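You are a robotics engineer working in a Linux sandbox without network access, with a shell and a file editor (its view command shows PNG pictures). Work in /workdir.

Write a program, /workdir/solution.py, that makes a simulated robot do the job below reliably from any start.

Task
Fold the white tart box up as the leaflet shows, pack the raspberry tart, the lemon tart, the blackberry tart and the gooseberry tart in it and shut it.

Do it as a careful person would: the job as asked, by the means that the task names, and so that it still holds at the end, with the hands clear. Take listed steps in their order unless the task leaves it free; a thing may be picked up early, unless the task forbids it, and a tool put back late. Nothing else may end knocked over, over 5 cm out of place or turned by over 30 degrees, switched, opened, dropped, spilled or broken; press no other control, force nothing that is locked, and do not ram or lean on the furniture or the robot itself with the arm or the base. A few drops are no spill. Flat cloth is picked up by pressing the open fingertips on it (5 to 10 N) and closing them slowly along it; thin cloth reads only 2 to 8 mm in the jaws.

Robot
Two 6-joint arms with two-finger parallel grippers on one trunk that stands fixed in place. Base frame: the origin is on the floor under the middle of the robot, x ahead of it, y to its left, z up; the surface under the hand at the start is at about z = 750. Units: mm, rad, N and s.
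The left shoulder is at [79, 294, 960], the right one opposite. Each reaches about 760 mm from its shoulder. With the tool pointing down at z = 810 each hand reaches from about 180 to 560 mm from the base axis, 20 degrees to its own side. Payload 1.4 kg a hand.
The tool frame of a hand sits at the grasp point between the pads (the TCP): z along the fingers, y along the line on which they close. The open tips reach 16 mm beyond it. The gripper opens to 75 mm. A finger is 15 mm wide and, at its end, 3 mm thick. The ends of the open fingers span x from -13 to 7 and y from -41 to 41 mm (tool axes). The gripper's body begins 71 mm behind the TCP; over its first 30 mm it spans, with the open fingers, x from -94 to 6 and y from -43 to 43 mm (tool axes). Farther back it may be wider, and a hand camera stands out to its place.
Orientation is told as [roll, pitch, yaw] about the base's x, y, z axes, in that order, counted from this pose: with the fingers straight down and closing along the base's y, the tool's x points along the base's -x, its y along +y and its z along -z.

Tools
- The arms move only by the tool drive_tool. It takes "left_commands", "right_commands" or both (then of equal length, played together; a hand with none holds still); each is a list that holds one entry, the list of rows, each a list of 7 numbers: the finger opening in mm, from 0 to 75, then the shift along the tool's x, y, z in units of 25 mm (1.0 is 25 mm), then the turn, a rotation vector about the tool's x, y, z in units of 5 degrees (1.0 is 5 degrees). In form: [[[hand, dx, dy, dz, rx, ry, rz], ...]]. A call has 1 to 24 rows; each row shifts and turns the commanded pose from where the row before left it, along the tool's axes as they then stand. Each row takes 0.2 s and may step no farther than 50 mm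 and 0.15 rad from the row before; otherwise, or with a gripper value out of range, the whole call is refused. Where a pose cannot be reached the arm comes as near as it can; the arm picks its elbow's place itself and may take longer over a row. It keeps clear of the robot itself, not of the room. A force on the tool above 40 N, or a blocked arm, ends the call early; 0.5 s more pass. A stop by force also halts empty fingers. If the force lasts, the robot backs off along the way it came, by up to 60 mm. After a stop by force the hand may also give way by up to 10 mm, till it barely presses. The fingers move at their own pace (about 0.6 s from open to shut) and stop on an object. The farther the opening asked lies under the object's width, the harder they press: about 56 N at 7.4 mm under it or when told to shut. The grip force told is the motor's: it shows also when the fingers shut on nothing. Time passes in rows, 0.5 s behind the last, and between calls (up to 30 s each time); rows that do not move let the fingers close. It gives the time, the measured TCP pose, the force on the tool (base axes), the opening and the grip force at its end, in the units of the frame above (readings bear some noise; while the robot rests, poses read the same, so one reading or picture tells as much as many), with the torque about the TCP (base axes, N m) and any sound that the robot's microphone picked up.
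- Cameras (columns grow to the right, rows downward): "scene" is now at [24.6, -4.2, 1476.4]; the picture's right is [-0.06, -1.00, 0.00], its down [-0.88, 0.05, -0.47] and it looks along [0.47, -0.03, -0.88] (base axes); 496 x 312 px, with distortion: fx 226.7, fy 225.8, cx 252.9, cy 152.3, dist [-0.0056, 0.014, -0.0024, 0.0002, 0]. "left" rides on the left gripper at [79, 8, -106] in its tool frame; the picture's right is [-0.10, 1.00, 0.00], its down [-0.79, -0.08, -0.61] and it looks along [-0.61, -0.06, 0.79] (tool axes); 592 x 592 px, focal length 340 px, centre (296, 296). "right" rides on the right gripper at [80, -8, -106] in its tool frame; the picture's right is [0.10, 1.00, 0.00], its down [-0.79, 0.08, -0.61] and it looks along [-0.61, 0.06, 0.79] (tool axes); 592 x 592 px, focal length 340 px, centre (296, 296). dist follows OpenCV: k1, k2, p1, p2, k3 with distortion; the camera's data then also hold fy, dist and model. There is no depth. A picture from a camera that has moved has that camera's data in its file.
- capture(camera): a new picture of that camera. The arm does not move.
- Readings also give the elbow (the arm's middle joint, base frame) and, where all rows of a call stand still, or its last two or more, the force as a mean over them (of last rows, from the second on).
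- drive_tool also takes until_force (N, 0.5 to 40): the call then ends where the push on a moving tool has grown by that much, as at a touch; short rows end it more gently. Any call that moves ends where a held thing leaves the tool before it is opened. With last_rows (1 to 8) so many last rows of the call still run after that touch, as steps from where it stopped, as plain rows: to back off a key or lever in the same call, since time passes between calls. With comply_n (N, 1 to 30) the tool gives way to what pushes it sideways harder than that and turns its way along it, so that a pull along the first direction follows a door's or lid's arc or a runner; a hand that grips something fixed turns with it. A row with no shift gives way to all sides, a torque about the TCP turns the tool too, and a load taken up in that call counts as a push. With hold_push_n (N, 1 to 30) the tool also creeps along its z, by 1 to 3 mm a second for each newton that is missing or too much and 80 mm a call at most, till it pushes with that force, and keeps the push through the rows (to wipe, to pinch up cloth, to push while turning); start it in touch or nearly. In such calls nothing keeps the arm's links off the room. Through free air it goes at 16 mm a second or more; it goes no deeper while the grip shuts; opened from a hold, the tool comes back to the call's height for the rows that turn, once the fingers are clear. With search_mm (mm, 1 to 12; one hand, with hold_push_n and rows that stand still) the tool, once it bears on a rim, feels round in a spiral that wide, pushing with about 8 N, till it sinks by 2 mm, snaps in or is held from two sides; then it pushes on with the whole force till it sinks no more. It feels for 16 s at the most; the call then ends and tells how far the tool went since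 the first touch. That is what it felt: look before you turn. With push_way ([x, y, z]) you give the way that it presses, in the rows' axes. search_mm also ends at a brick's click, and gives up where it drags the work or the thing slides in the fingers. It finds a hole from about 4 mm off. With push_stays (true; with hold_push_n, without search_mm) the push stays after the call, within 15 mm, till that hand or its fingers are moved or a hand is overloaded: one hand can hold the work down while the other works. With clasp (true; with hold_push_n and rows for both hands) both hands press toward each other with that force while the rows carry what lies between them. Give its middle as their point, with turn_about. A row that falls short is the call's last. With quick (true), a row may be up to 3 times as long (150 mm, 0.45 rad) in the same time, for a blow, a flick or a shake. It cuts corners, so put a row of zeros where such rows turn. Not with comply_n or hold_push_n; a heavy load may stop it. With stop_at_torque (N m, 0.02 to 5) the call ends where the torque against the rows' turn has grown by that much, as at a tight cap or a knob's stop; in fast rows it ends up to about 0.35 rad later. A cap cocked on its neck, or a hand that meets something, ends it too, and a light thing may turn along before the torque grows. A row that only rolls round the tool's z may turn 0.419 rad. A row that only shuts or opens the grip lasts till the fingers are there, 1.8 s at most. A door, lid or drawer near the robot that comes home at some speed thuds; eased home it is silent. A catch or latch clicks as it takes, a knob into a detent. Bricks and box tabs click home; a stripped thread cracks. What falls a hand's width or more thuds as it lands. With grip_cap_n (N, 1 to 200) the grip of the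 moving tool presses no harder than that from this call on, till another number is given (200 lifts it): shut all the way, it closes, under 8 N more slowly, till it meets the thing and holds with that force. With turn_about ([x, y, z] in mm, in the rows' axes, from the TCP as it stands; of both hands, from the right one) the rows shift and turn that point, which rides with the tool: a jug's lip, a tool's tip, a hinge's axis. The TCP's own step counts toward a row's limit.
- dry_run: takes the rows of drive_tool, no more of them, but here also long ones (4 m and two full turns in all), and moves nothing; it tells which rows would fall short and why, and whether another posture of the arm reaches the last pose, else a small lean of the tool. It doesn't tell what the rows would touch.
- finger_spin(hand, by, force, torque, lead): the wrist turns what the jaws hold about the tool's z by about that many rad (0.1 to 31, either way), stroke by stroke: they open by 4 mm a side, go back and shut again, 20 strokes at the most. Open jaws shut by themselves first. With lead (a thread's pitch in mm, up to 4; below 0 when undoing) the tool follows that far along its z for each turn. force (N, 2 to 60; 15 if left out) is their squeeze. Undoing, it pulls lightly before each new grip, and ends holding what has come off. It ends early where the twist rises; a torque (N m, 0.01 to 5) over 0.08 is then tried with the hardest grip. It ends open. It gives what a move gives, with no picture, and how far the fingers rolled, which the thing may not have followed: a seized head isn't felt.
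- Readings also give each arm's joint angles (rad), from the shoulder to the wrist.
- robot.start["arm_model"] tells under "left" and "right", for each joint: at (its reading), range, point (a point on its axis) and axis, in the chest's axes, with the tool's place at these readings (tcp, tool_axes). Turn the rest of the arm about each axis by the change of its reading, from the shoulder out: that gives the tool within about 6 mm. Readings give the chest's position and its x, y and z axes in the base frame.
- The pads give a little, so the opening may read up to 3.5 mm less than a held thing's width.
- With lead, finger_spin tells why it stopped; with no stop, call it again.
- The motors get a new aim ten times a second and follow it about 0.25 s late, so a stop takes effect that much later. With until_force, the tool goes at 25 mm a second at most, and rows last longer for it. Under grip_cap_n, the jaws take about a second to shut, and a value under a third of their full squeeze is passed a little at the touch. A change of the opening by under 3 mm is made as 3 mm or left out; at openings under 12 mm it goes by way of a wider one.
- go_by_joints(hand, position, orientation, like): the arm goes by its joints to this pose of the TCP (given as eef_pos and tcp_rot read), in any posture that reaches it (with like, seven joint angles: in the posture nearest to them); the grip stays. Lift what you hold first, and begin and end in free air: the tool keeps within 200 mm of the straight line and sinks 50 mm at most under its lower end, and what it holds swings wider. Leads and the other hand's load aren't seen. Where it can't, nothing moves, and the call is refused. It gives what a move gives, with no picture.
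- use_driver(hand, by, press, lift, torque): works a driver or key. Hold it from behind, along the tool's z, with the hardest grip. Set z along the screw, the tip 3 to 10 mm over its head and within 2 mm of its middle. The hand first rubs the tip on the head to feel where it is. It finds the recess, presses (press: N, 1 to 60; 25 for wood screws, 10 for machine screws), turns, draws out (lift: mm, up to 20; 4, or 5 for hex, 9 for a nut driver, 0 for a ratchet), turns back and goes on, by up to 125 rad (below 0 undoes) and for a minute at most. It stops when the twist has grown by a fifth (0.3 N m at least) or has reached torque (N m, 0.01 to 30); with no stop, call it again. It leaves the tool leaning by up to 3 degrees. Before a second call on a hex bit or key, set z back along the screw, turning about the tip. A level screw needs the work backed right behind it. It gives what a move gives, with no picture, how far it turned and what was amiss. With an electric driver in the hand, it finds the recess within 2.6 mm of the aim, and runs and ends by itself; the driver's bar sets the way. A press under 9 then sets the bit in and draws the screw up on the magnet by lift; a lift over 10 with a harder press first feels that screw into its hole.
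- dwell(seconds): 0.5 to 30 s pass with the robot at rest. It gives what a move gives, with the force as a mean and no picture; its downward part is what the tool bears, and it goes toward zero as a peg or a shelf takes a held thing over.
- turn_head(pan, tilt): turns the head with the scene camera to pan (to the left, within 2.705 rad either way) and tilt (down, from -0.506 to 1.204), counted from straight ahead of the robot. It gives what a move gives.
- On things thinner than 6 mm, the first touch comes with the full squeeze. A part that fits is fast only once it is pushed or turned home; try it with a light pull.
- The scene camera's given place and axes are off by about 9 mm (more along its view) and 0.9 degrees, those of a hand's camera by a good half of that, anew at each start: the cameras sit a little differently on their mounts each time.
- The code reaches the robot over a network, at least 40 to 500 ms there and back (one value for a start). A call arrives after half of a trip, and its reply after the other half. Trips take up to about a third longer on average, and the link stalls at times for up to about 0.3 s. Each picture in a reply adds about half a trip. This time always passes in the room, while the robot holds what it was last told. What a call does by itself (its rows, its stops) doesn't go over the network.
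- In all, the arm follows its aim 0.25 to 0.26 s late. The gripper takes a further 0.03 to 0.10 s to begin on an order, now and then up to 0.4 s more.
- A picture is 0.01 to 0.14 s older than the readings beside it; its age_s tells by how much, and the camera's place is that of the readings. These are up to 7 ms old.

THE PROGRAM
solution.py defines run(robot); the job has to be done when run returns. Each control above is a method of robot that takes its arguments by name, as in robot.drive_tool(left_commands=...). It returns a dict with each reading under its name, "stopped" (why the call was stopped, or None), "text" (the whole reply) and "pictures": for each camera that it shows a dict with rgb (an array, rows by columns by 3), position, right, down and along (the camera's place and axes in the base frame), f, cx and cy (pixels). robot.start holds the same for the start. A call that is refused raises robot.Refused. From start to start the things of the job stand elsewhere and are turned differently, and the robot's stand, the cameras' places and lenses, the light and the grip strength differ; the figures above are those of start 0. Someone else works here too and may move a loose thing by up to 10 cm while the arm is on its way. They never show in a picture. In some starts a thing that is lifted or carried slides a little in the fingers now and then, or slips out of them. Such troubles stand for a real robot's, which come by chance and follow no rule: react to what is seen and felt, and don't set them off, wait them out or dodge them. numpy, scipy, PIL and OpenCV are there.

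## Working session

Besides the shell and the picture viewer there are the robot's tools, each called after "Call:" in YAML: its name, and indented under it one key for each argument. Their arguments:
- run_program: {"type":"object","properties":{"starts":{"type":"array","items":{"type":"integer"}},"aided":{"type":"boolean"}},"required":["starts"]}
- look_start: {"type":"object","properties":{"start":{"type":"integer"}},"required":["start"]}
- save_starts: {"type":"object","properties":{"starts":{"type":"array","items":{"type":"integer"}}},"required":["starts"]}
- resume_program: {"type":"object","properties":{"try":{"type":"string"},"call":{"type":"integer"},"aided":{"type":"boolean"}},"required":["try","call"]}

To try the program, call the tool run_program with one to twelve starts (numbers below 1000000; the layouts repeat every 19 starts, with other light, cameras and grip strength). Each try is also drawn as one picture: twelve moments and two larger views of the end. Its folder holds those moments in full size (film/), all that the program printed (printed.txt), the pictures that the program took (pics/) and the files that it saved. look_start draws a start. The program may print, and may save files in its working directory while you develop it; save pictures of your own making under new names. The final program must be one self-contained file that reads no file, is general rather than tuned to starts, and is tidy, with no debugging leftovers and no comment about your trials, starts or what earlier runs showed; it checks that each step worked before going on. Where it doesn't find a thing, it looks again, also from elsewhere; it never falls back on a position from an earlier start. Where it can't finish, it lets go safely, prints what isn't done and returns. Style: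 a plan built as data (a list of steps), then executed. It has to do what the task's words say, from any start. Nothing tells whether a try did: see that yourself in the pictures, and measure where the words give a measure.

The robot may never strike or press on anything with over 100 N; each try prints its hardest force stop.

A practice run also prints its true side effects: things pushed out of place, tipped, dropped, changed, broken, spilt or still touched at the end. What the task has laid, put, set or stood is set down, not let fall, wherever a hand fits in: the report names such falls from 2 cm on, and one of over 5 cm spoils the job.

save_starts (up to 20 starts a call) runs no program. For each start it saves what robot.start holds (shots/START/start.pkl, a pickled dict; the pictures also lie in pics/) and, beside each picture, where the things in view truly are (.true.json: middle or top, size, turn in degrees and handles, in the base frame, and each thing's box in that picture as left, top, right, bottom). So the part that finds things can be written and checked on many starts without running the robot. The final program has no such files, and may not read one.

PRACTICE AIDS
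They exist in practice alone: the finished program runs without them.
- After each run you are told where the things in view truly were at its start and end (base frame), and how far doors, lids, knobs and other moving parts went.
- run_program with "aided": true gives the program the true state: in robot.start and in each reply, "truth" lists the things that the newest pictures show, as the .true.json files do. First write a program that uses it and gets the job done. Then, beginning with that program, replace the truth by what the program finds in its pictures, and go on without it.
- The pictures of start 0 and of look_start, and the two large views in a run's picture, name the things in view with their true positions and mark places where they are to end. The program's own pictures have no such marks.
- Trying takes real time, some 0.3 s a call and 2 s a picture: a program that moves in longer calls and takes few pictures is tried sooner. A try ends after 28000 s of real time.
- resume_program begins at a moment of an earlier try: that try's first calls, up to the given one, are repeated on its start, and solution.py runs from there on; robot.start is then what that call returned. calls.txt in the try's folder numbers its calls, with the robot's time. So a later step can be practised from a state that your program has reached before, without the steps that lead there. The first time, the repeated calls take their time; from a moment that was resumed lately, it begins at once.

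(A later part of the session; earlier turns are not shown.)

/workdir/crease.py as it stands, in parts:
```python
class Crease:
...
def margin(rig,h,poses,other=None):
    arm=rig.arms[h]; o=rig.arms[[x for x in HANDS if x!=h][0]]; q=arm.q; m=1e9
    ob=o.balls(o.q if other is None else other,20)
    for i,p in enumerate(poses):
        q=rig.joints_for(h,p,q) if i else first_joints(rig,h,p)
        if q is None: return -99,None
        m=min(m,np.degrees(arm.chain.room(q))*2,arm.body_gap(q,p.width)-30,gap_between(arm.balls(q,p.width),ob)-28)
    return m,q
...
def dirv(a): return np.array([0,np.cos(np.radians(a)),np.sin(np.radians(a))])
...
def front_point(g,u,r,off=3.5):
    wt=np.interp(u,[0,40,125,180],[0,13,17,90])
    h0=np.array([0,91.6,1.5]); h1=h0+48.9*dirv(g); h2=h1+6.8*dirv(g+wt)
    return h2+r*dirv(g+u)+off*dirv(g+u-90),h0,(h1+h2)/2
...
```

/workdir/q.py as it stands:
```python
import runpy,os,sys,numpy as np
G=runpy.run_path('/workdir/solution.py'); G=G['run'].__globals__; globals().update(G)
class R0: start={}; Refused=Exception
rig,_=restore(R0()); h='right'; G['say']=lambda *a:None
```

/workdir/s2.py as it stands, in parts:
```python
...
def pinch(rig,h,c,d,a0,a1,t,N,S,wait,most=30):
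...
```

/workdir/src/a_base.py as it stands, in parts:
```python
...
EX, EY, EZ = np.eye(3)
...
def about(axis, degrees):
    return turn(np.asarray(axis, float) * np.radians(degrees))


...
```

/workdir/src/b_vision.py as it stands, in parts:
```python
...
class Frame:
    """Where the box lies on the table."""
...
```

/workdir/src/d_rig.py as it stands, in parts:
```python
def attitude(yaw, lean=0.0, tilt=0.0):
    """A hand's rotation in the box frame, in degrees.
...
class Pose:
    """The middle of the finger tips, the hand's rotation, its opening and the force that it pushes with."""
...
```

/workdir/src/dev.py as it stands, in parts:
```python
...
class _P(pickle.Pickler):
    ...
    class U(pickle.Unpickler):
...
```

```bash
cd /workdir
cat >> crease.py <<'E'
def over_path(g0,lean,x=0,bias=4):
    c=Crease('',[0,0],[0,1],1,False,lean); P=[]
    for g,u,r,psi,w,F in ((g0-10,0,22,50,0,0),(g0+5,2,22,50,0,1),(68,4,26,48,0,2),(90,8,30,45,0,3),(92,45,30,42,24,5),(92,70,30,36,-1,5),(92,90,30,32,-1,5),(91,120,30,24,-1,5),(90,150,28,10,-1,4),(90,178,26,-2,-1,0)):
        T=g+u; U=front_point(g,u,r,np.interp(T,[90,180,230],[4,2,1.5]))[0]+EX*x; e=dirv(-psi); back=w<0
        if back: w=(93.1-U[1])/e[1]
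        push=dirv(T+90)*F if not back else np.array([0,-bias*min(1,(270-T)/50),F*min(0,dirv(T+90)[2])])
        P.append(Pose(U+e*w/2,about(EX,-psi)@c.R,w,push))
    return P
def hold_pose(sx,y,lean,flip): return Pose([86.5*sx,y,26],about(EX,lean)@attitude(90+180*flip),0)
E
./x 052 199 <<'E'
pass
E
cat > t5.py <<'E'
exec(open('q.py').read())
import itertools
for x,y in itertools.product((340,380,420),(-270,-220,-170,-120)):
  o=[]
  for th in (-25,-10,5,20):
    rig.box=Frame(x,y,np.radians(th)); bst=(-99,)
    for hy,hl in ((20,40),(-40,30)):
        f=[f for f in (0,1) if hold_pose(-1,hy,hl,f).rotation[2,0]<0][0]
        rig.arms['left'].q=np.array([0.5,.6,1.5,.9,1.57,0]); mr,qr=margin(rig,'right',[hold_pose(-1,hy,hl,f)])
        if qr is None: continue
        for lean in (0,15,30,42):
            m=min(mr,margin(rig,'left',over_path(36,lean),qr)[0])
            if m>bst[0]: bst=(round(m),hy,lean)
    o.append(bst)
  print(x,y,o)
E
python3 t5.py
```

```text
runs/052_start14/ck_at_199.pkl
fake ok
340 -270 [(-2, -40, 30), (10, -40, 30), (-5, -40, 30), (-99,)]
340 -220 [(-2, -40, 15), (22, -40, 15), (19, -40, 15), (-9, -40, 0)]
340 -170 [(-2, -40, 15), (22, -40, 15), (29, -40, 0), (-5, -40, 0)]
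340 -120 [(-3, -40, 42), (27, -40, 0), (28, -40, 0), (-6, -40, 0)]
380 -270 [(8, -40, 42), (8, -40, 42), (1, -40, 42), (-99,)]
380 -220 [(10, -40, 30), (10, -40, 30), (10, -40, 30), (-6, -40, 15)]
380 -170 [(23, -40, 15), (22, -40, 15), (22, -40, 15), (17, -40, 0)]
380 -120 [(23, -40, 15), (28, -40, 0), (29, -40, 0), (29, -40, 0)]
420 -270 [(8, -40, 42), (8, -40, 42), (-99,), (-99,)]
420 -220 [(10, -40, 30), (10, -40, 30), (11, -40, 30), (-7, -40, 42)]
420 -170 [(11, -40, 30), (21, -40, 15), (22, -40, 15), (16, -40, 15)]
420 -120 [(23, -40, 15), (22, -40, 15), (23, -40, 0), (29, -40, 0)]
```

```bash
cd /workdir; ls; cat x; wc -l src/*.py crease.py dev.py
```

```text
core.py
crease.py
crease_old.py
crop.py
errfit.py
exp.py
exp_law.py
fake.py
fitall.py
fits.pkl
k2.py
k3.py
k4.py
k5.py
k6.py
k7.py
k8.py
k9.py
kfit.py
last.py
lay.py
lg
lib0.py
lib1.py
mk.sh
mkx.py
mont.py
old_vision.py
pics
q.py
runs
s1.py
s10.py
s2.py
s3.py
s4.py
s5.py
s6.py
s7.py
s8.py
s9.py
shots
sim.py
solution.py
src
start0
t1.py
t2.py
t3.py
t4.py
t5.py
v
vis.py
vt.py
x
#!/bin/bash
# x RUN CALL < body : builds an experiment
cat crease.py > exp.py; echo "def run(robot):
    rig,_=restore(robot); h='right'" >> exp.py; sed 's/^/    /' >> exp.py; python3 mkx.py $1 $2 && python3 fake.py
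  110 src/a_base.py
   79 src/b_abox.py
  243 src/b_vision.py
  105 src/c_arm.py
  145 src/d_rig.py
   94 src/dev.py
  305 crease.py
 1081 totalwc: dev.py: No such file or directory
```

```bash
cd /workdir; cat crease.py
```

```text
class Crease:
    def __init__(s, key, point, out, length, flip=False, lean=0):
        s.key=key; s.p, s.u, s.L = np.r_[point, CARD], np.r_[out, 0.], length
        s.axis = np.cross(s.u, EZ)
        y = s.u * (-1 if flip else 1); s.side = -1 if flip else 1
        s.R = np.c_[np.cross(y, -EZ), y, -EZ] @ about(EY, -lean)
    def pose(s, d, phi, w, z=0, push=0, jaws=None):
        R = about(s.axis, phi) @ s.R
        return Pose(s.p - d * s.u + z * EZ + R[:, 1] * s.side * w / 2, R, w if jaws is None else jaws, -push * EZ)
def geom(c, d, al, s=0):
    a = np.radians(al); x, z = d + c.L * np.cos(a), c.L * np.sin(a); w = np.sqrt(x * x + z * z - s * s)
    return np.degrees(np.arctan2(z, x) - np.arctan2(s, w)), w
def face(c,a,w,r=16,hand=None,press=0):
    return Pose(c.p-1.5*EZ+about(c.axis,a)@c.u*r,about(c.axis,(a if hand is None else hand)-90)@c.R,w,-press*EZ)
def hold(rig,h,t):
    rig.reply=rig.robot.dwell(seconds=t); rig.after([h])
def let_go(rig,h,c,a0,b,r):
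    rig.go(h,*[face(c,a,0,r) for a in np.linspace(a0,b,8)],face(c,b,60,r+2),face(c,b,60,r+2),face(c,b,60,r+2),face(c,90,60,r+2).but(shift=c.u*15*(b<70)),spin=8)
def overfold(rig,h,c,top,r):
    rig.go(h,*[face(c,a,0,r,press=3) for a in np.arange(90,top+.1,4)],speed=99)
    hold(rig,h,8); let_go(rig,h,c,top,top*.6+3,r); rig.go(h,rig.goals[h].but(tip=[*rig.goals[h].tip[:2],70]))
def margin(rig,h,poses,other=None):
    arm=rig.arms[h]; o=rig.arms[[x for x in HANDS if x!=h][0]]; q=arm.q; m=1e9
    ob=o.balls(o.q if other is None else other,20)
    for i,p in enumerate(poses):
        q=rig.joints_for(h,p,q) if i else first_joints(rig,h,p)
        if q is None: return -99,None
        m=min(m,np.degrees(arm.chain.room(q))*2,arm.body_gap(q,p.width)-30,gap_between(arm.balls(q,p.width),ob)-28)
    return m,q
def first_joints(rig,h,p):
    arm=rig.arms[h]; W=rig.box.world(p.tip)-rig.box.rotation@p.rotation[:,2]*180-arm.chain.points[0]
    q=rig.joints_for(h,p,np.array([np.arctan2(W[1],W[0]),.6,1.5,.9,1.57,0]))
    if q is not None: q[5]=(q[5]+np.pi)%(2*np.pi)-np.pi
    return q
def reach_to(rig,h,p,z=90):
    """turns the hand the way that its wrist allows"""
    g=rig.goals[h]; arm=rig.arms[h]; a=g.but(tip=[*g.tip[:2],max(g.tip[2],z)],push=(0,0,0)); b=p.but(tip=[*p.tip[:2],max(p.tip[2],z)])
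    qa,qb=rig.joints_for(h,a,arm.q),first_joints(rig,h,b); mid=[]
    if qb is None: raise Trouble('no reach')
    if qa is not None:
        for s in (1/3,2/3):
            P,R=arm.true_pose(qa+(qb-qa)*s); t=a.tip+(b.tip-a.tip)*s; mid.append(Pose(t,rig.box.rotation.T@R,a.width+(b.width-a.width)*s))
    rig.go(h,a,*mid,b,p,spin=7.5)
travel=reach_to
def ear_path(sx,sy,flip,top=140,r=32,z=33):
    P=[]
    for b in np.arange(0,top+1,10):
        R=about(EZ,b*sx*sy); P.append(Pose(np.array([86.5*sx,88*sy,z])+R@EY*sy*r,R@attitude(90+180*flip),0))
    return P
def pin(rig,h,tip,R,N=10,w=0):
    p=Pose(tip,R,w); travel(rig,h,p.but(shift=EZ*20)); rig.go(h,p,p.but(push=-N*EZ),speed=6,rest=1)
def unpin(rig,h,z=60):
    g=rig.goals[h].but(push=(0,0,0)); rig.go(h,g,g.but(shift=EZ*z),speed=12)
LEAN=0
def left_R(phi,flip=False): c=Crease('',[0,0],[0,1],1,flip,LEAN); return about(c.axis,phi)@c.R
def dirv(a): return np.array([0,np.cos(np.radians(a)),np.sin(np.radians(a))])
CR={'FS':Crease('FS',[86.5,0],[1,0],49.1),'NS':Crease('NS',[-86.5,0],[-1,0],49.1),'IW':Crease('IW',[0,144],[0,1],49.6),
    'FWg':Crease('FWg',[81.5,-240],[1,0],41.5),'NW':Crease('NW',[-81.5,-240],[-1,0],41.5),'FL':Crease('FL',[0,-314],[0,-1],41)}
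def variant(c,flip,along=0): return Crease(c.key,c.p[:2]+c.axis[:2]*along,c.u[:2],c.L,flip)
def best(rig,h,c,top):
    o=[]
    for f in (0,1):
        v=variant(c,f); o.append((margin(rig,h,[v.pose(18,-3,75,0)]+[face(v,a,0) for a in range(70,top+1,10)]+[face(v,top,0)])[0],f,v))
    say(c.key,'margins',[round(x[0]) for x in o]); return max(o,key=lambda x:x[0])[2]
def carry(rig,h,x,y,th):
    g=rig.goals[h].but(push=(0,0,0)); new=Frame(x,y,np.radians(th)); P=[]
    for s in np.linspace(0,1,6)[1:]:
        f=Frame(*(rig.box.values+(new.values-rig.box.values)*s)); P.append(Pose(rig.box.local(f.world(g.tip)),rig.box.rotation.T@f.rotation@g.rotation,g.width))
    rig.go(h,*P,speed=12,spin=3,rest=1); rig.set_box(new)
def pressing(R,u,point,H,w,F):
    """the outer finger's tip on a point"""
    return Pose(point-about(np.cross(u,EZ),H-90)@u*w/2,about(np.cross(u,EZ),H-90)@R,w,-EZ*F)
def on_iw(g,u,r,F=0,w=0): return Pose(front_point(g,u,r,0)[0],left_R(g+u-90),w,-EZ*F)
def ease(rig,h,c,r,a=50):
    rig.go(h,face(c,90,50,r).but(shift=c.u*(r+4)*np.cos(np.radians(a))-EZ*r*(1-np.sin(np.radians(a)))*.5),speed=6,rest=1)
def truth_shape(rig): return Shape({MINE[k]:v for k,v in angles(rig.reply).items()})
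def sight(rig,h,free=(),reach=25,swing=8):
    if not hasattr(rig,'shape'): rig.shape=truth_shape(rig)
    if not hasattr(rig.robot,'r') or not hasattr(rig.robot.r,'finger_spin') or 'pictures' not in rig.robot.start:
        if 'truth' in rig.reply: from_truth(rig); rig.shape=truth_shape(rig)
        return
    v=rig.look(h); f=fit_box(v,rig.box,rig.shape,reach,swing,free); tip=rig.box.world(rig.where(h).tip)
    keep(rig,h,v)
    seen=f.pose[0]+f.pose[1]@v.rotation.T@(tip-v.position); T=v.rotation@f.pose[1].T; yaw=np.arctan2(T[1,0]-T[0,1],T[0,0]+T[1,1])
    o=tip-turn([0,0,yaw])@seen; b=tbox(rig.robot.last); A=angles(rig.robot.last); INV={v:k for k,v in MINE.items()}
    tb=Frame(b['centre'][0],b['centre'][1],np.radians(b['yaw']-180))
    say(f"  sight {f.share:.2f} {f.count:.0f} tip{seen.round(1).tolist()} vs truth{(seen-tb.local(tip)).round(1).tolist()} yaw{(np.degrees(yaw)-b['yaw']+360)%360-180:.1f} tilt{np.degrees(rotvec(T.T@turn([0,0,yaw])))[:2].round(1).tolist()}",*[f"{INV[k]}={f.shape.angles[k]:.0f}/{A.get(INV[k],-99):.0f}" for k in free])
    if f.share>.55: rig.set_box(Frame(o[0],o[1],yaw)); rig.shape=f.shape
    return f
def setang(rig,**k): rig.shape=rig.shape.but({MINE[n]:v for n,v in k.items()})
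def nick(rig,h,c,top=32,N=17,S=12,d=18):
    t=-2.6
    travel(rig,h,c.pose(d, t, 75, 22)); sight(rig,h); rig.go(h, c.pose(d, t, 75, 6), speed=6, rest=2); sight(rig,h,reach=6,swing=2)
    rig.go(h, c.pose(d, t, 75, 5), rest=1); rig.settle(h,1.5,2,(1,1,0))
    rig.go(h, c.pose(d, t, 75), c.pose(d, t, 75, 0, N), speed=3, rest=1); sight(rig,h,reach=6,swing=2)
    w1=c.L+12
    rig.go(h, *[c.pose(12+(w-w1)/2, t, w, 0, N, w-1.5) for w in np.linspace(75,w1,5)[1:]], speed=99, rest=1, grip_cap_n=200)
    rig.go(h, c.pose(12, t, w1, 0, N, 0), rest=3, grip_cap_n=S)
    w1=rig.reply[h+'_width']; d=w1-c.L
    if d<5: say('pin too near',d); d=12; w1=c.L+d
    rig.go(h, *[c.pose(d, p, w1, 0, N, 0) for p in np.arange(t,3,.6)],*[c.pose(d,*geom(c,d,a),0,N,0) for a in np.arange(6,top+.1,2)],speed=99)
    hold(rig,h,4); p,w=geom(c,d,top)
    rig.go(h,c.pose(d,p,75,0,N),speed=99,rest=1); rig.go(h,c.pose(d,p,75,0,0),c.pose(d,p,75,8,0),c.pose(d,0,75,8,0),spin=5)
    setang(rig,**{c.key:16}); sight(rig,h,[MINE[c.key]])
def bite(rig,h,c,al,z=4,top=86):
    D=c.L*np.sin(np.radians(al))-z
    span=lambda a: D/np.tan(np.radians(a))+3/np.sin(np.radians(a))
    def at(a,w,out=0,jaws=0):
        a=np.radians(a); return Pose(c.p+c.u*(c.L*np.cos(a)+1.5*np.sin(a)+out-w/2)+EZ*(c.L*np.sin(a)-3-D),c.R,jaws)
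    rig.go(h,at(al,75,10,75),speed=5,rest=1)
    w=span(al); rig.go(h,at(al,w+6,3,w+6),speed=4,rest=2,grip_cap_n=200)
    rig.go(h,at(al,w),at(al,w),*[at(a,span(a)) for a in np.arange(al,top+.1,2 if al<30 else 4)],speed=99)
    return c.L-D
def pinR(b,l,ro): return about(EZ,b)@about(EY,l)@about(EZ,ro)@DOWN
def ear(rig,h,sx,sy,top=140):
    k=('F' if sx>0 else 'N')+('Fe' if sy>0 else 'Be')
    m,P=max(((margin(rig,h,P)[0],P) for P in (ear_path(sx,sy,f,top) for f in (0,1))),key=lambda x:x[0]); say('ear margin',round(m))
    p=P[0].but(width=50,shift=EX*sx*9)
    travel(rig,h,p.but(shift=EZ*45)); sight(rig,h,reach=12,swing=4); rig.go(h,p,speed=9); rig.go(h,p.but(width=12),P[0],speed=3,rest=3,grip_cap_n=200)
    rig.go(h,*P,spin=6); hold(rig,h,7)
    n=int(top*.6/10+.5); rig.go(h,*P[:n-1:-1],P[n].but(width=8),P[n].but(width=14),P[n].but(width=30),P[n].but(width=30,shift=EZ*40),spin=7,speed=15); setang(rig,**{k:80})
def lpin(rig,x,b,l=48,N=8):
    if rig.goals['left'].push.any(): unpin(rig,'left',40)
    pin(rig,'left',[x,176,4.5],pinR(b,l,270),N)
def ears(rig):
    lpin(rig,0,120); ear(rig,'right',1,1); ear(rig,'right',1,-1); ear(rig,'right',-1,-1); lpin(rig,60,85); ear(rig,'right',-1,1)
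    unpin(rig,'left'); park(rig,'left')
def park(rig,h): reach_to(rig,h,Pose(rig.box.local([230,400 if h=='left' else -400,930]),rig.box.rotation.T@attitude(0),75))
def move_box(rig,x,y,th,h='right',sx=-1):
    k='near side' if sx<0 else 'far side'; c=best(rig,h,CR['NS' if sx<0 else 'FS'],90); a=rig.shape.angles[k]
    p=face(c,90,50,26).but(shift=c.u*30*np.cos(np.radians(a)))
    travel(rig,h,p.but(shift=EZ*55)); sight(rig,h,reach=15,swing=5); rig.go(h,p,speed=10)
    rig.go(h,p.but(width=14),face(c,86,0,26),rest=3,grip_cap_n=200); carry(rig,h,x,y,th)
    rig.go(h,face(c,a,0,26),face(c,a,14,26),face(c,a,40,26),face(c,a,40,26),face(c,90,40,80),speed=15); sight(rig,h,reach=15,swing=5)
def tilt_poses(sx,sy,flip,lean,y,top,z=24,a=96,N=5):
    c=CR['NS' if sx<0 else 'FS']; wall=about(c.axis,a-90)
    p=Pose(c.p-1.5*EZ+wall@EZ*(z-1.5)+EY*y*sy,wall@about(EX,lean*sy)@attitude(90+180*flip),0); H=np.array([0,91.6*sy,1.5])
    return [Pose(H+about(EX,-t*sy)@(p.tip-H),about(EX,-t*sy)@p.rotation,0,-EZ*N*min(1,.4+t/25)) for t in np.linspace(0,top,int(top/5)+1)]
def tilt(rig,h,sx,sy,lean,y,top,N=6):
    k='near side' if sx<0 else 'far side'; a=rig.shape.angles[k]; c=CR['NS' if sx<0 else 'FS']
    f=[f for f in (0,1) if tilt_poses(sx,sy,f,lean,y,top)[0].rotation[2,0]<0][0]
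    P=tilt_poses(sx,sy,f,lean,y,top,N=N); p=tilt_poses(sx,sy,f,lean,y,0,a=90)[0].but(push=(0,0,0),shift=c.u*30*np.cos(np.radians(a)))
    travel(rig,h,p.but(width=50,shift=EZ*60),120); sight(rig,h,reach=15,swing=5); rig.go(h,p.but(width=50),speed=10)
    rig.go(h,p.but(width=14),p,rest=3,grip_cap_n=200); rig.go(h,P[0],spin=3)
    rig.go(h,*P[:len(P)//2],spin=4,speed=10); rig.go(h,*P[len(P)//2:],spin=4,speed=10); hold(rig,h,8); rig.go(h,*P[::-1],spin=5,speed=15)
    rig.go(h,p,p.but(width=14),p.but(width=40),p.but(width=40),p.but(width=40,shift=EZ*80),speed=15)
def fold_over(rig,g0,r=26,x=0,F=10,drag=.42,lead=6):
    h='right'; R=left_R(0)
    at=lambda g,u,F=0,w=0,r=r,dy=0:on_iw(g,u,r,F,w).but(shift=[x,-dy,0],push=[0,-F*drag,-F])
    T0=max(g0,55); turned=lambda p:p.but(rotation=left_R(T0-90))
    travel(rig,h,turned(at(g0,0,0,60,75)),130); rig.go(h,turned(at(g0,0,0,60)),speed=8); rig.go(h,turned(at(g0,0,0,20)),at(T0,0),rest=4,grip_cap_n=200)
    rig.go(h,at(64,15),at(70,40),at(72,60,2),spin=4,speed=8); rig.go(h,at(80,66,F*.7,dy=lead/2),at(90,62,F,dy=lead),spin=3,speed=4); hold(rig,h,3)
    for g,u,H,w in ((90,75,140,16),(90,90,125,30),(90,110,105,40),(88,130,90,45),(84,148,90,45)):
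        k=np.interp(u,[90,150],[1,-.5])
        rig.go(h,pressing(R,EY,front_point(g,u,r+2,2)[0]+[x,-lead*max(k,0),0],H,w,F).but(push=[0,-F*drag*k,-F]),spin=3,speed=4)
    hold(rig,h,7)
    rig.go(h,*[pressing(R,EY,front_point(g,u,r+2,2)[0]+EX*x,90,45,F) for g,u,F in ((80,120,5),(65,100,2),(50,80,0))],speed=6); rig.go(h,rig.goals[h].but(shift=[0,10,30]))
def front_point(g,u,r,off=3.5):
    wt=np.interp(u,[0,40,125,180],[0,13,17,90])
    h0=np.array([0,91.6,1.5]); h1=h0+48.9*dirv(g); h2=h1+6.8*dirv(g+wt)
    return h2+r*dirv(g+u)+off*dirv(g+u-90),h0,(h1+h2)/2
def resync(rig,h):
    arm=rig.arms[h]; arm.q,arm.command=arm.joints(rig.reply),read_pose(rig.reply,h); arm.lead=np.zeros(6); rig.trim[h]=np.zeros(3)
    rig.goals[h]=rig.goals[h].but(push=(0,0,0)); rig.goals[h]=rig.where(h)
def straddle(rig,g0,u0,r=33,F=11,drag=.42,lead=5,x=0):
    h='right'; from_truth(rig); P=[]
    for g,u,f,w,ph,k in ((g0,u0-6,0,75,-10,0),(g0+4,u0+6,.4,75,-10,.6),((g0+90)/2+4,u0+14,.7,75,-10,1),(88,max(u0+18,98),1,66,-10,1),(90,115,1,52,-10,.5),(90,135,1,38,-8,0),(90,155,.7,25,-4,0),(90,175,.4,12,0,0)):
        p=front_point(g,u,r,2)[0]+[x,-lead*k*f,0]; P.append(Pose(p+about(EX,ph)@EY*w/2,left_R(ph),w,[0,-F*f*drag*k,-F*f]))
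    travel(rig,h,P[0].but(shift=EZ*25),110); rig.go(h,P[0],speed=5)
    for p in P[1:]: rig.go(h,p,speed=2.5,grip_cap_n=200)
    rig.go(h,P[-1].but(width=0),rest=4); hold(rig,h,4)
    rig.go(h,P[-1].but(width=16,push=(0,0,0)),rest=2); rig.go(h,P[-1].but(width=40,push=(0,0,0)),rest=2); rig.go(h,rig.goals[h].but(shift=EZ*70),speed=12)
def on_wall(c,a,r,H,w,F):
    p=c.p-1.5*EZ+about(c.axis,a)@(c.u*r-1.5*EZ)
    return pressing(c.R,c.u,p,H,w,F)
def press_over(rig,h,c,r,top=150,turn_to=122,F=14,wait=9):
    rig.go(h,*[face(c,a,0,r,press=3) for a in np.arange(90,turn_to+.1,4)],speed=99)
    a=turn_to
    rig.go(h,on_wall(c,a+2,r+1,a-4,6,4),on_wall(c,a+5,r+3,a-12,16,5),on_wall(c,a+9,r+5,a-22,28,6),on_wall(c,a+13,r+7,92,38,7),spin=3,speed=4)
    rig.go(h,on_wall(c,top,r+8,90,38,F),speed=2,rest=1); hold(rig,h,wait)
    rig.go(h,on_wall(c,135,r+8,90,38,4),on_wall(c,115,r+8,90,38,0),on_wall(c,88,r+8,90,38,0).but(shift=c.u*8),speed=5)
    rig.go(h,rig.goals[h].but(tip=[*rig.goals[h].tip[:2],75]))
def wall(rig,h,c,place=None,top=150):
    k=MINE[c.key]; nick(rig,h,c); r=bite(rig,h,c,rig.shape.angles[k]); hold(rig,h,3); ease(rig,h,c,r)
    setang(rig,**{c.key:48}); sight(rig,h,[k],reach=32)
    r=bite(rig,h,c,45,14)
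    if place: carry(rig,h,*place)
    press_over(rig,h,c,r,top); setang(rig,**{c.key:88}); sight(rig,h,[k])
def side_crease(sx,flip,lam=0,along=0): return Crease('NS' if sx<0 else 'FS',[86.5*sx,along],[sx,0],49.1,flip,lam)
def floor_gap(p):
    b=hand_balls(p.width+3); b=b[b[:,2]<-10]; return (((b[:,:3]-TIP)@p.rotation.T+p.tip)[:,2]-b[:,3]).min()-3
def pick_grip(rig,h,sx,top,places=()):
    o=[]; box=rig.box
    for f in (0,1):
        for lam in (0,20,40):
            for al in (-45,0,45):
                c=side_crease(sx,f,lam,al)
                if floor_gap(face(c,top,0,28))<2: continue
                m=margin(rig,h,[face(c,90,50,28).but(shift=EZ*60),face(c,90,50,28)])[0]
                for i,pl in enumerate(places or [None]):
                    if pl: rig.box=Frame(pl[0],pl[1],np.radians(pl[2]))
                    m=min(m,margin(rig,h,[face(c,a,0,28) for a in ((90,120,top) if i==0 else (90,))])[0]); rig.box=box
                o.append((min(m,35)-lam/10-abs(al)/20,m,f,lam,al,c))
    o=max(o,key=lambda x:x[0]); say('grip',sx,round(o[1]),o[2:5]); return o[-1]
def grip_wall(rig,h,c,r=28):
    a=rig.shape.angles[MINE[c.key]]; p=face(c,90,56,r).but(shift=c.u*(r+10)*np.cos(np.radians(a)))
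    travel(rig,h,p.but(shift=EZ*55),110); sight(rig,h,reach=30,swing=8); rig.go(h,p,speed=10)
    rig.go(h,p.but(width=20),face(c,90,0,r),rest=3,grip_cap_n=200,speed=6)
def free_wall(rig,h,c,a,r=28):
    rig.go(h,face(c,a,0,r),spin=6); rig.go(h,face(c,a,14,r),face(c,a,40,r),face(c,a,40,r),face(c,90,40,85).but(shift=c.u*40*np.cos(np.radians(a))),speed=15)
def over(rig,h,sx,top=150,places=()):
    c=pick_grip(rig,h,sx,top,places); grip_wall(rig,h,c)
    if places: carry(rig,h,*places[0])
    rig.go(h,*[face(c,a,0,28,press=4) for a in np.arange(90,top+.1,4)],speed=99); hold(rig,h,8)
    rig.go(h,*[face(c,a,0,28,press=2) for a in np.linspace(top,88,10)],speed=99)
    if len(places)>1: carry(rig,h,*places[1])
    free_wall(rig,h,c,88); measure(rig,h,c.key,c.key[0]+'Fe',c.key[0]+'Be')
def raise_side(rig,h,sx,top=108):
    c=best(rig,h,CR['NS' if sx<0 else 'FS'],top); k=MINE[c.key]
    nick(rig,h,c,N=12,S=9); r=bite(rig,h,c,rig.shape.angles[k])
    rig.go(h,*[face(c,a,0,r,press=2) for a in np.arange(90,top+.1,4.5)],speed=99); hold(rig,h,5)
    rig.go(h,*[face(c,a,0,r) for a in np.linspace(top,68,7)],speed=99); free_wall(rig,h,c,68,r); setang(rig,**{c.key:60}); sight(rig,h,[k],reach=30)
def quiet(on):
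    global say
    if on: quiet.old=say; say=lambda *a:None
    else: say=quiet.old
def nick_test(rig,h,c,N,S,mode,t=-2.6,top=12,d0=20):
    quiet(True); o=[]
    def rec(): o.append(f"w{rig.reply[h+'_width']:.0f} G{rig.reply[h+'_gripper_force']:.0f} F{np.linalg.norm(rig.force(h)):.0f}"+('STOP' if rig.reply['stopped'] else ''))
    travel(rig,h,c.pose(d0,t,75,22),25); rig.go(h,c.pose(d0,t,75,6),speed=6,rest=2); sight(rig,h,reach=14,swing=4)
    rig.go(h,c.pose(d0,t,75,5),rest=1); rig.settle(h,1.5,2,(1,1,0))
    rig.go(h,c.pose(d0,t,75),c.pose(d0,t,75,0,N),speed=3,rest=1); rec()
    A=np.arange(-1,top+.1,1.3)
    if mode=='cap':
        rig.go(h,*[c.pose(d0+(w-75)/4,t,w,0,N) for w in (72,69,66)],speed=99,rest=1,grip_cap_n=200); rec()
        rig.go(h,*[c.pose(15,t+(geom(c,15,a)[0]-t)*min(1,(a+1)/5),geom(c,15,a)[1],0,N,0) for a in A],speed=99,grip_cap_n=S)
    else:
        rig.go(h,*[c.pose(d0+(w-75)/4,t,w,0,N) for w in (72,69,66)],speed=99,rest=1,grip_cap_n=S); rec()
        rig.go(h,*[c.pose(14,t+(geom(c,14,a)[0]-t)*min(1,(a+1)/5),geom(c,14,a)[1],0,N,62.5 if a<4 else 59) for a in A],speed=99)
    rec(); got=angles(rig.reply).get(c.key,-99); p,w=geom(c,14,top)
    rig.go(h,c.pose(14,p,75,0,N),speed=99,rest=1,grip_cap_n=200); rig.go(h,c.pose(14,p,75,0,0),c.pose(14,p,75,8,0),c.pose(14,0,75,20,0),spin=5); resync(rig,h)
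    quiet(False); say(c.key,N,S,mode,t,'->',round(got),'rest',round(angles(rig.reply).get(c.key,-99)),' | '.join(o))
def nick(rig,h,c,top=34,N=14,S=13,d0=20):
    t=-2.2; travel(rig,h,c.pose(d0,t,75,25)); sight(rig,h)
    for k in range(5):
        rig.go(h,c.pose(d0,t,75,6),speed=6,rest=2); sight(rig,h,reach=12,swing=3)
        rig.go(h,c.pose(d0,t,75,5),rest=1); rig.settle(h,1.5,2,(1,1,0))
        rig.go(h,c.pose(d0,t,75),c.pose(d0,t,75,0,N),speed=3,rest=1)
        rig.go(h,*[c.pose(d0+(w-75)/4,t,w,0,N) for w in (72,69)],speed=99,grip_cap_n=200)
        rig.go(h,*[c.pose(d0+(w-75)/4,t,w,0,N,0) for w in np.linspace(68,60,9)],speed=99,rest=2,grip_cap_n=S)
        w1=rig.reply[h+'_width']; d=w1-c.L; p=t
        if d>5:
            rig.go(h,*[c.pose(d,p,w1,0,N,0) for p in np.arange(t,3,.6)],*[c.pose(d,*geom(c,d,a),0,N,0) for a in np.arange(6,top+.1,2)],speed=99)
            hold(rig,h,4); p,w=geom(c,d,top)
        d=max(d,5)
        rig.go(h,c.pose(d,p,75,0,N),speed=99,rest=1,grip_cap_n=200); rig.go(h,c.pose(d,p,75,0,0),c.pose(d,p,75,8,0),c.pose(d,0,75,8,0),spin=5)
        a=measure(rig,h,c.key)
        if a>9: return a
        say('nick again',w1); t+=.7 if w1>c.L-4 and d<=5 else -.7
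        rig.go(h,c.pose(d0,t,75,25)); sight(rig,h)
    raise Trouble('nick')
def raise_side(rig,h,sx,top=100):
    c=best(rig,h,CR['NS' if sx<0 else 'FS'],top); k=MINE[c.key]
    r=bite(rig,h,c,nick(rig,h,c))
    rig.go(h,*[face(c,a,0,r,press=2) for a in np.arange(90,top+.1,5)],speed=99); hold(rig,h,5)
    rig.go(h,face(c,90,0,r)); ease(rig,h,c,r,56); rig.go(h,rig.goals[h].but(shift=EZ*40)); measure(rig,h,c.key)
def keep(rig,h,v):
    b=tbox(rig.robot.last); KNOWN.update(angles(rig.reply)); KNOWN.update(angles(rig.robot.last))
    pickle.dump(dict(jpg=cv2.imencode('.png',v.rgb)[1],focal=v.focal,centre=v.centre,dist=v.dist,position=v.position,rotation=v.rotation,box=rig.box.values,truth=b,angles=dict(KNOWN),cam=h),open(f'see_{rig.robot.n:03d}.pkl','wb'))
KNOWN={}
def measure(rig,h,*keys):
    A=angles(rig.reply); setang(rig,**{k:A.get(k,0) for k in keys}); sight(rig,h,reach=30,swing=8); return A.get(keys[0],0)
def nick(rig,h,c,a0,t=-2.2,N=14,S=13,d0=20):
    s=0
    if a0>4: t=-.5; s=c.L*np.sin(np.radians(a0))+.5
    top=32+1.6*a0
    rig.go(h,c.pose(d0,t,75,6),speed=6,rest=2); sight(rig,h,reach=12,swing=3)
    rig.go(h,c.pose(d0,t,75,5),rest=1); rig.settle(h,1.5,2,(1,1,0))
    rig.go(h,c.pose(d0,t,75),c.pose(d0,t,75,0,N),speed=3,rest=1)
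    rig.go(h,*[c.pose(d0+(w-75)/4*(s==0),t,w,0,N) for w in (72,69)],speed=99,grip_cap_n=200)
    rig.go(h,*[c.pose(d0+(w-75)/4*(s==0),t,w,0,N,0) for w in np.linspace(68,60,9)],speed=99,rest=2,grip_cap_n=S)
    w1=rig.reply[h+'_width']; d=w1-c.L*np.cos(np.radians(a0)); p=t
    if d>5:
        rig.go(h,*[c.pose(d,p,w1,0,N,0) for p in np.arange(t,3,.6)],*[c.pose(d,*geom(c,d,a,s),0,N,0) for a in np.arange(a0+6,top+.1,2)],speed=99,rest=10+10*(s>0))
        p,w=geom(c,d,top,s)
    d=max(d,5)
    rig.go(h,c.pose(d,p,75,0,N),speed=99,rest=1,grip_cap_n=200); rig.go(h,c.pose(d,p,75,0,0),c.pose(d,p,75,8,0),c.pose(d,0,75,8,0),c.pose(d0,0,75,30,0),spin=5)
def raise_side(rig,h,sx,place=None):
    c=best(rig,h,CR['NS' if sx<0 else 'FS'],120); a=rig.shape.angles[MINE[c.key]] if hasattr(rig,'shape') else 0
    travel(rig,h,c.pose(20,0,75,30)); sight(rig,h)
    for k in range(6):
        if a>21: break
        nick(rig,h,c,a); a=measure(rig,h,c.key)
    r=bite(rig,h,c,a,top=88)
    if place: carry(rig,h,*place)
    hold(rig,h,4); ease(rig,h,c,r,50); rig.go(h,rig.goals[h].but(shift=EZ*40)); measure(rig,h,c.key)
def over_path(g0,lean,x=0,bias=4):
    c=Crease('',[0,0],[0,1],1,False,lean); P=[]
    for g,u,r,psi,w,F in ((g0-10,0,22,50,0,0),(g0+5,2,22,50,0,1),(68,4,26,48,0,2),(90,8,30,45,0,3),(92,45,30,42,24,5),(92,70,30,36,-1,5),(92,90,30,32,-1,5),(91,120,30,24,-1,5),(90,150,28,10,-1,4),(90,178,26,-2,-1,0)):
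        T=g+u; U=front_point(g,u,r,np.interp(T,[90,180,230],[4,2,1.5]))[0]+EX*x; e=dirv(-psi); back=w<0
        if back: w=(93.1-U[1])/e[1]
        push=dirv(T+90)*F if not back else np.array([0,-bias*min(1,(270-T)/50),F*min(0,dirv(T+90)[2])])
        P.append(Pose(U+e*w/2,about(EX,-psi)@c.R,w,push))
    return P
def hold_pose(sx,y,lean,flip): return Pose([86.5*sx,y,26],about(EX,lean)@attitude(90+180*flip),0)
```

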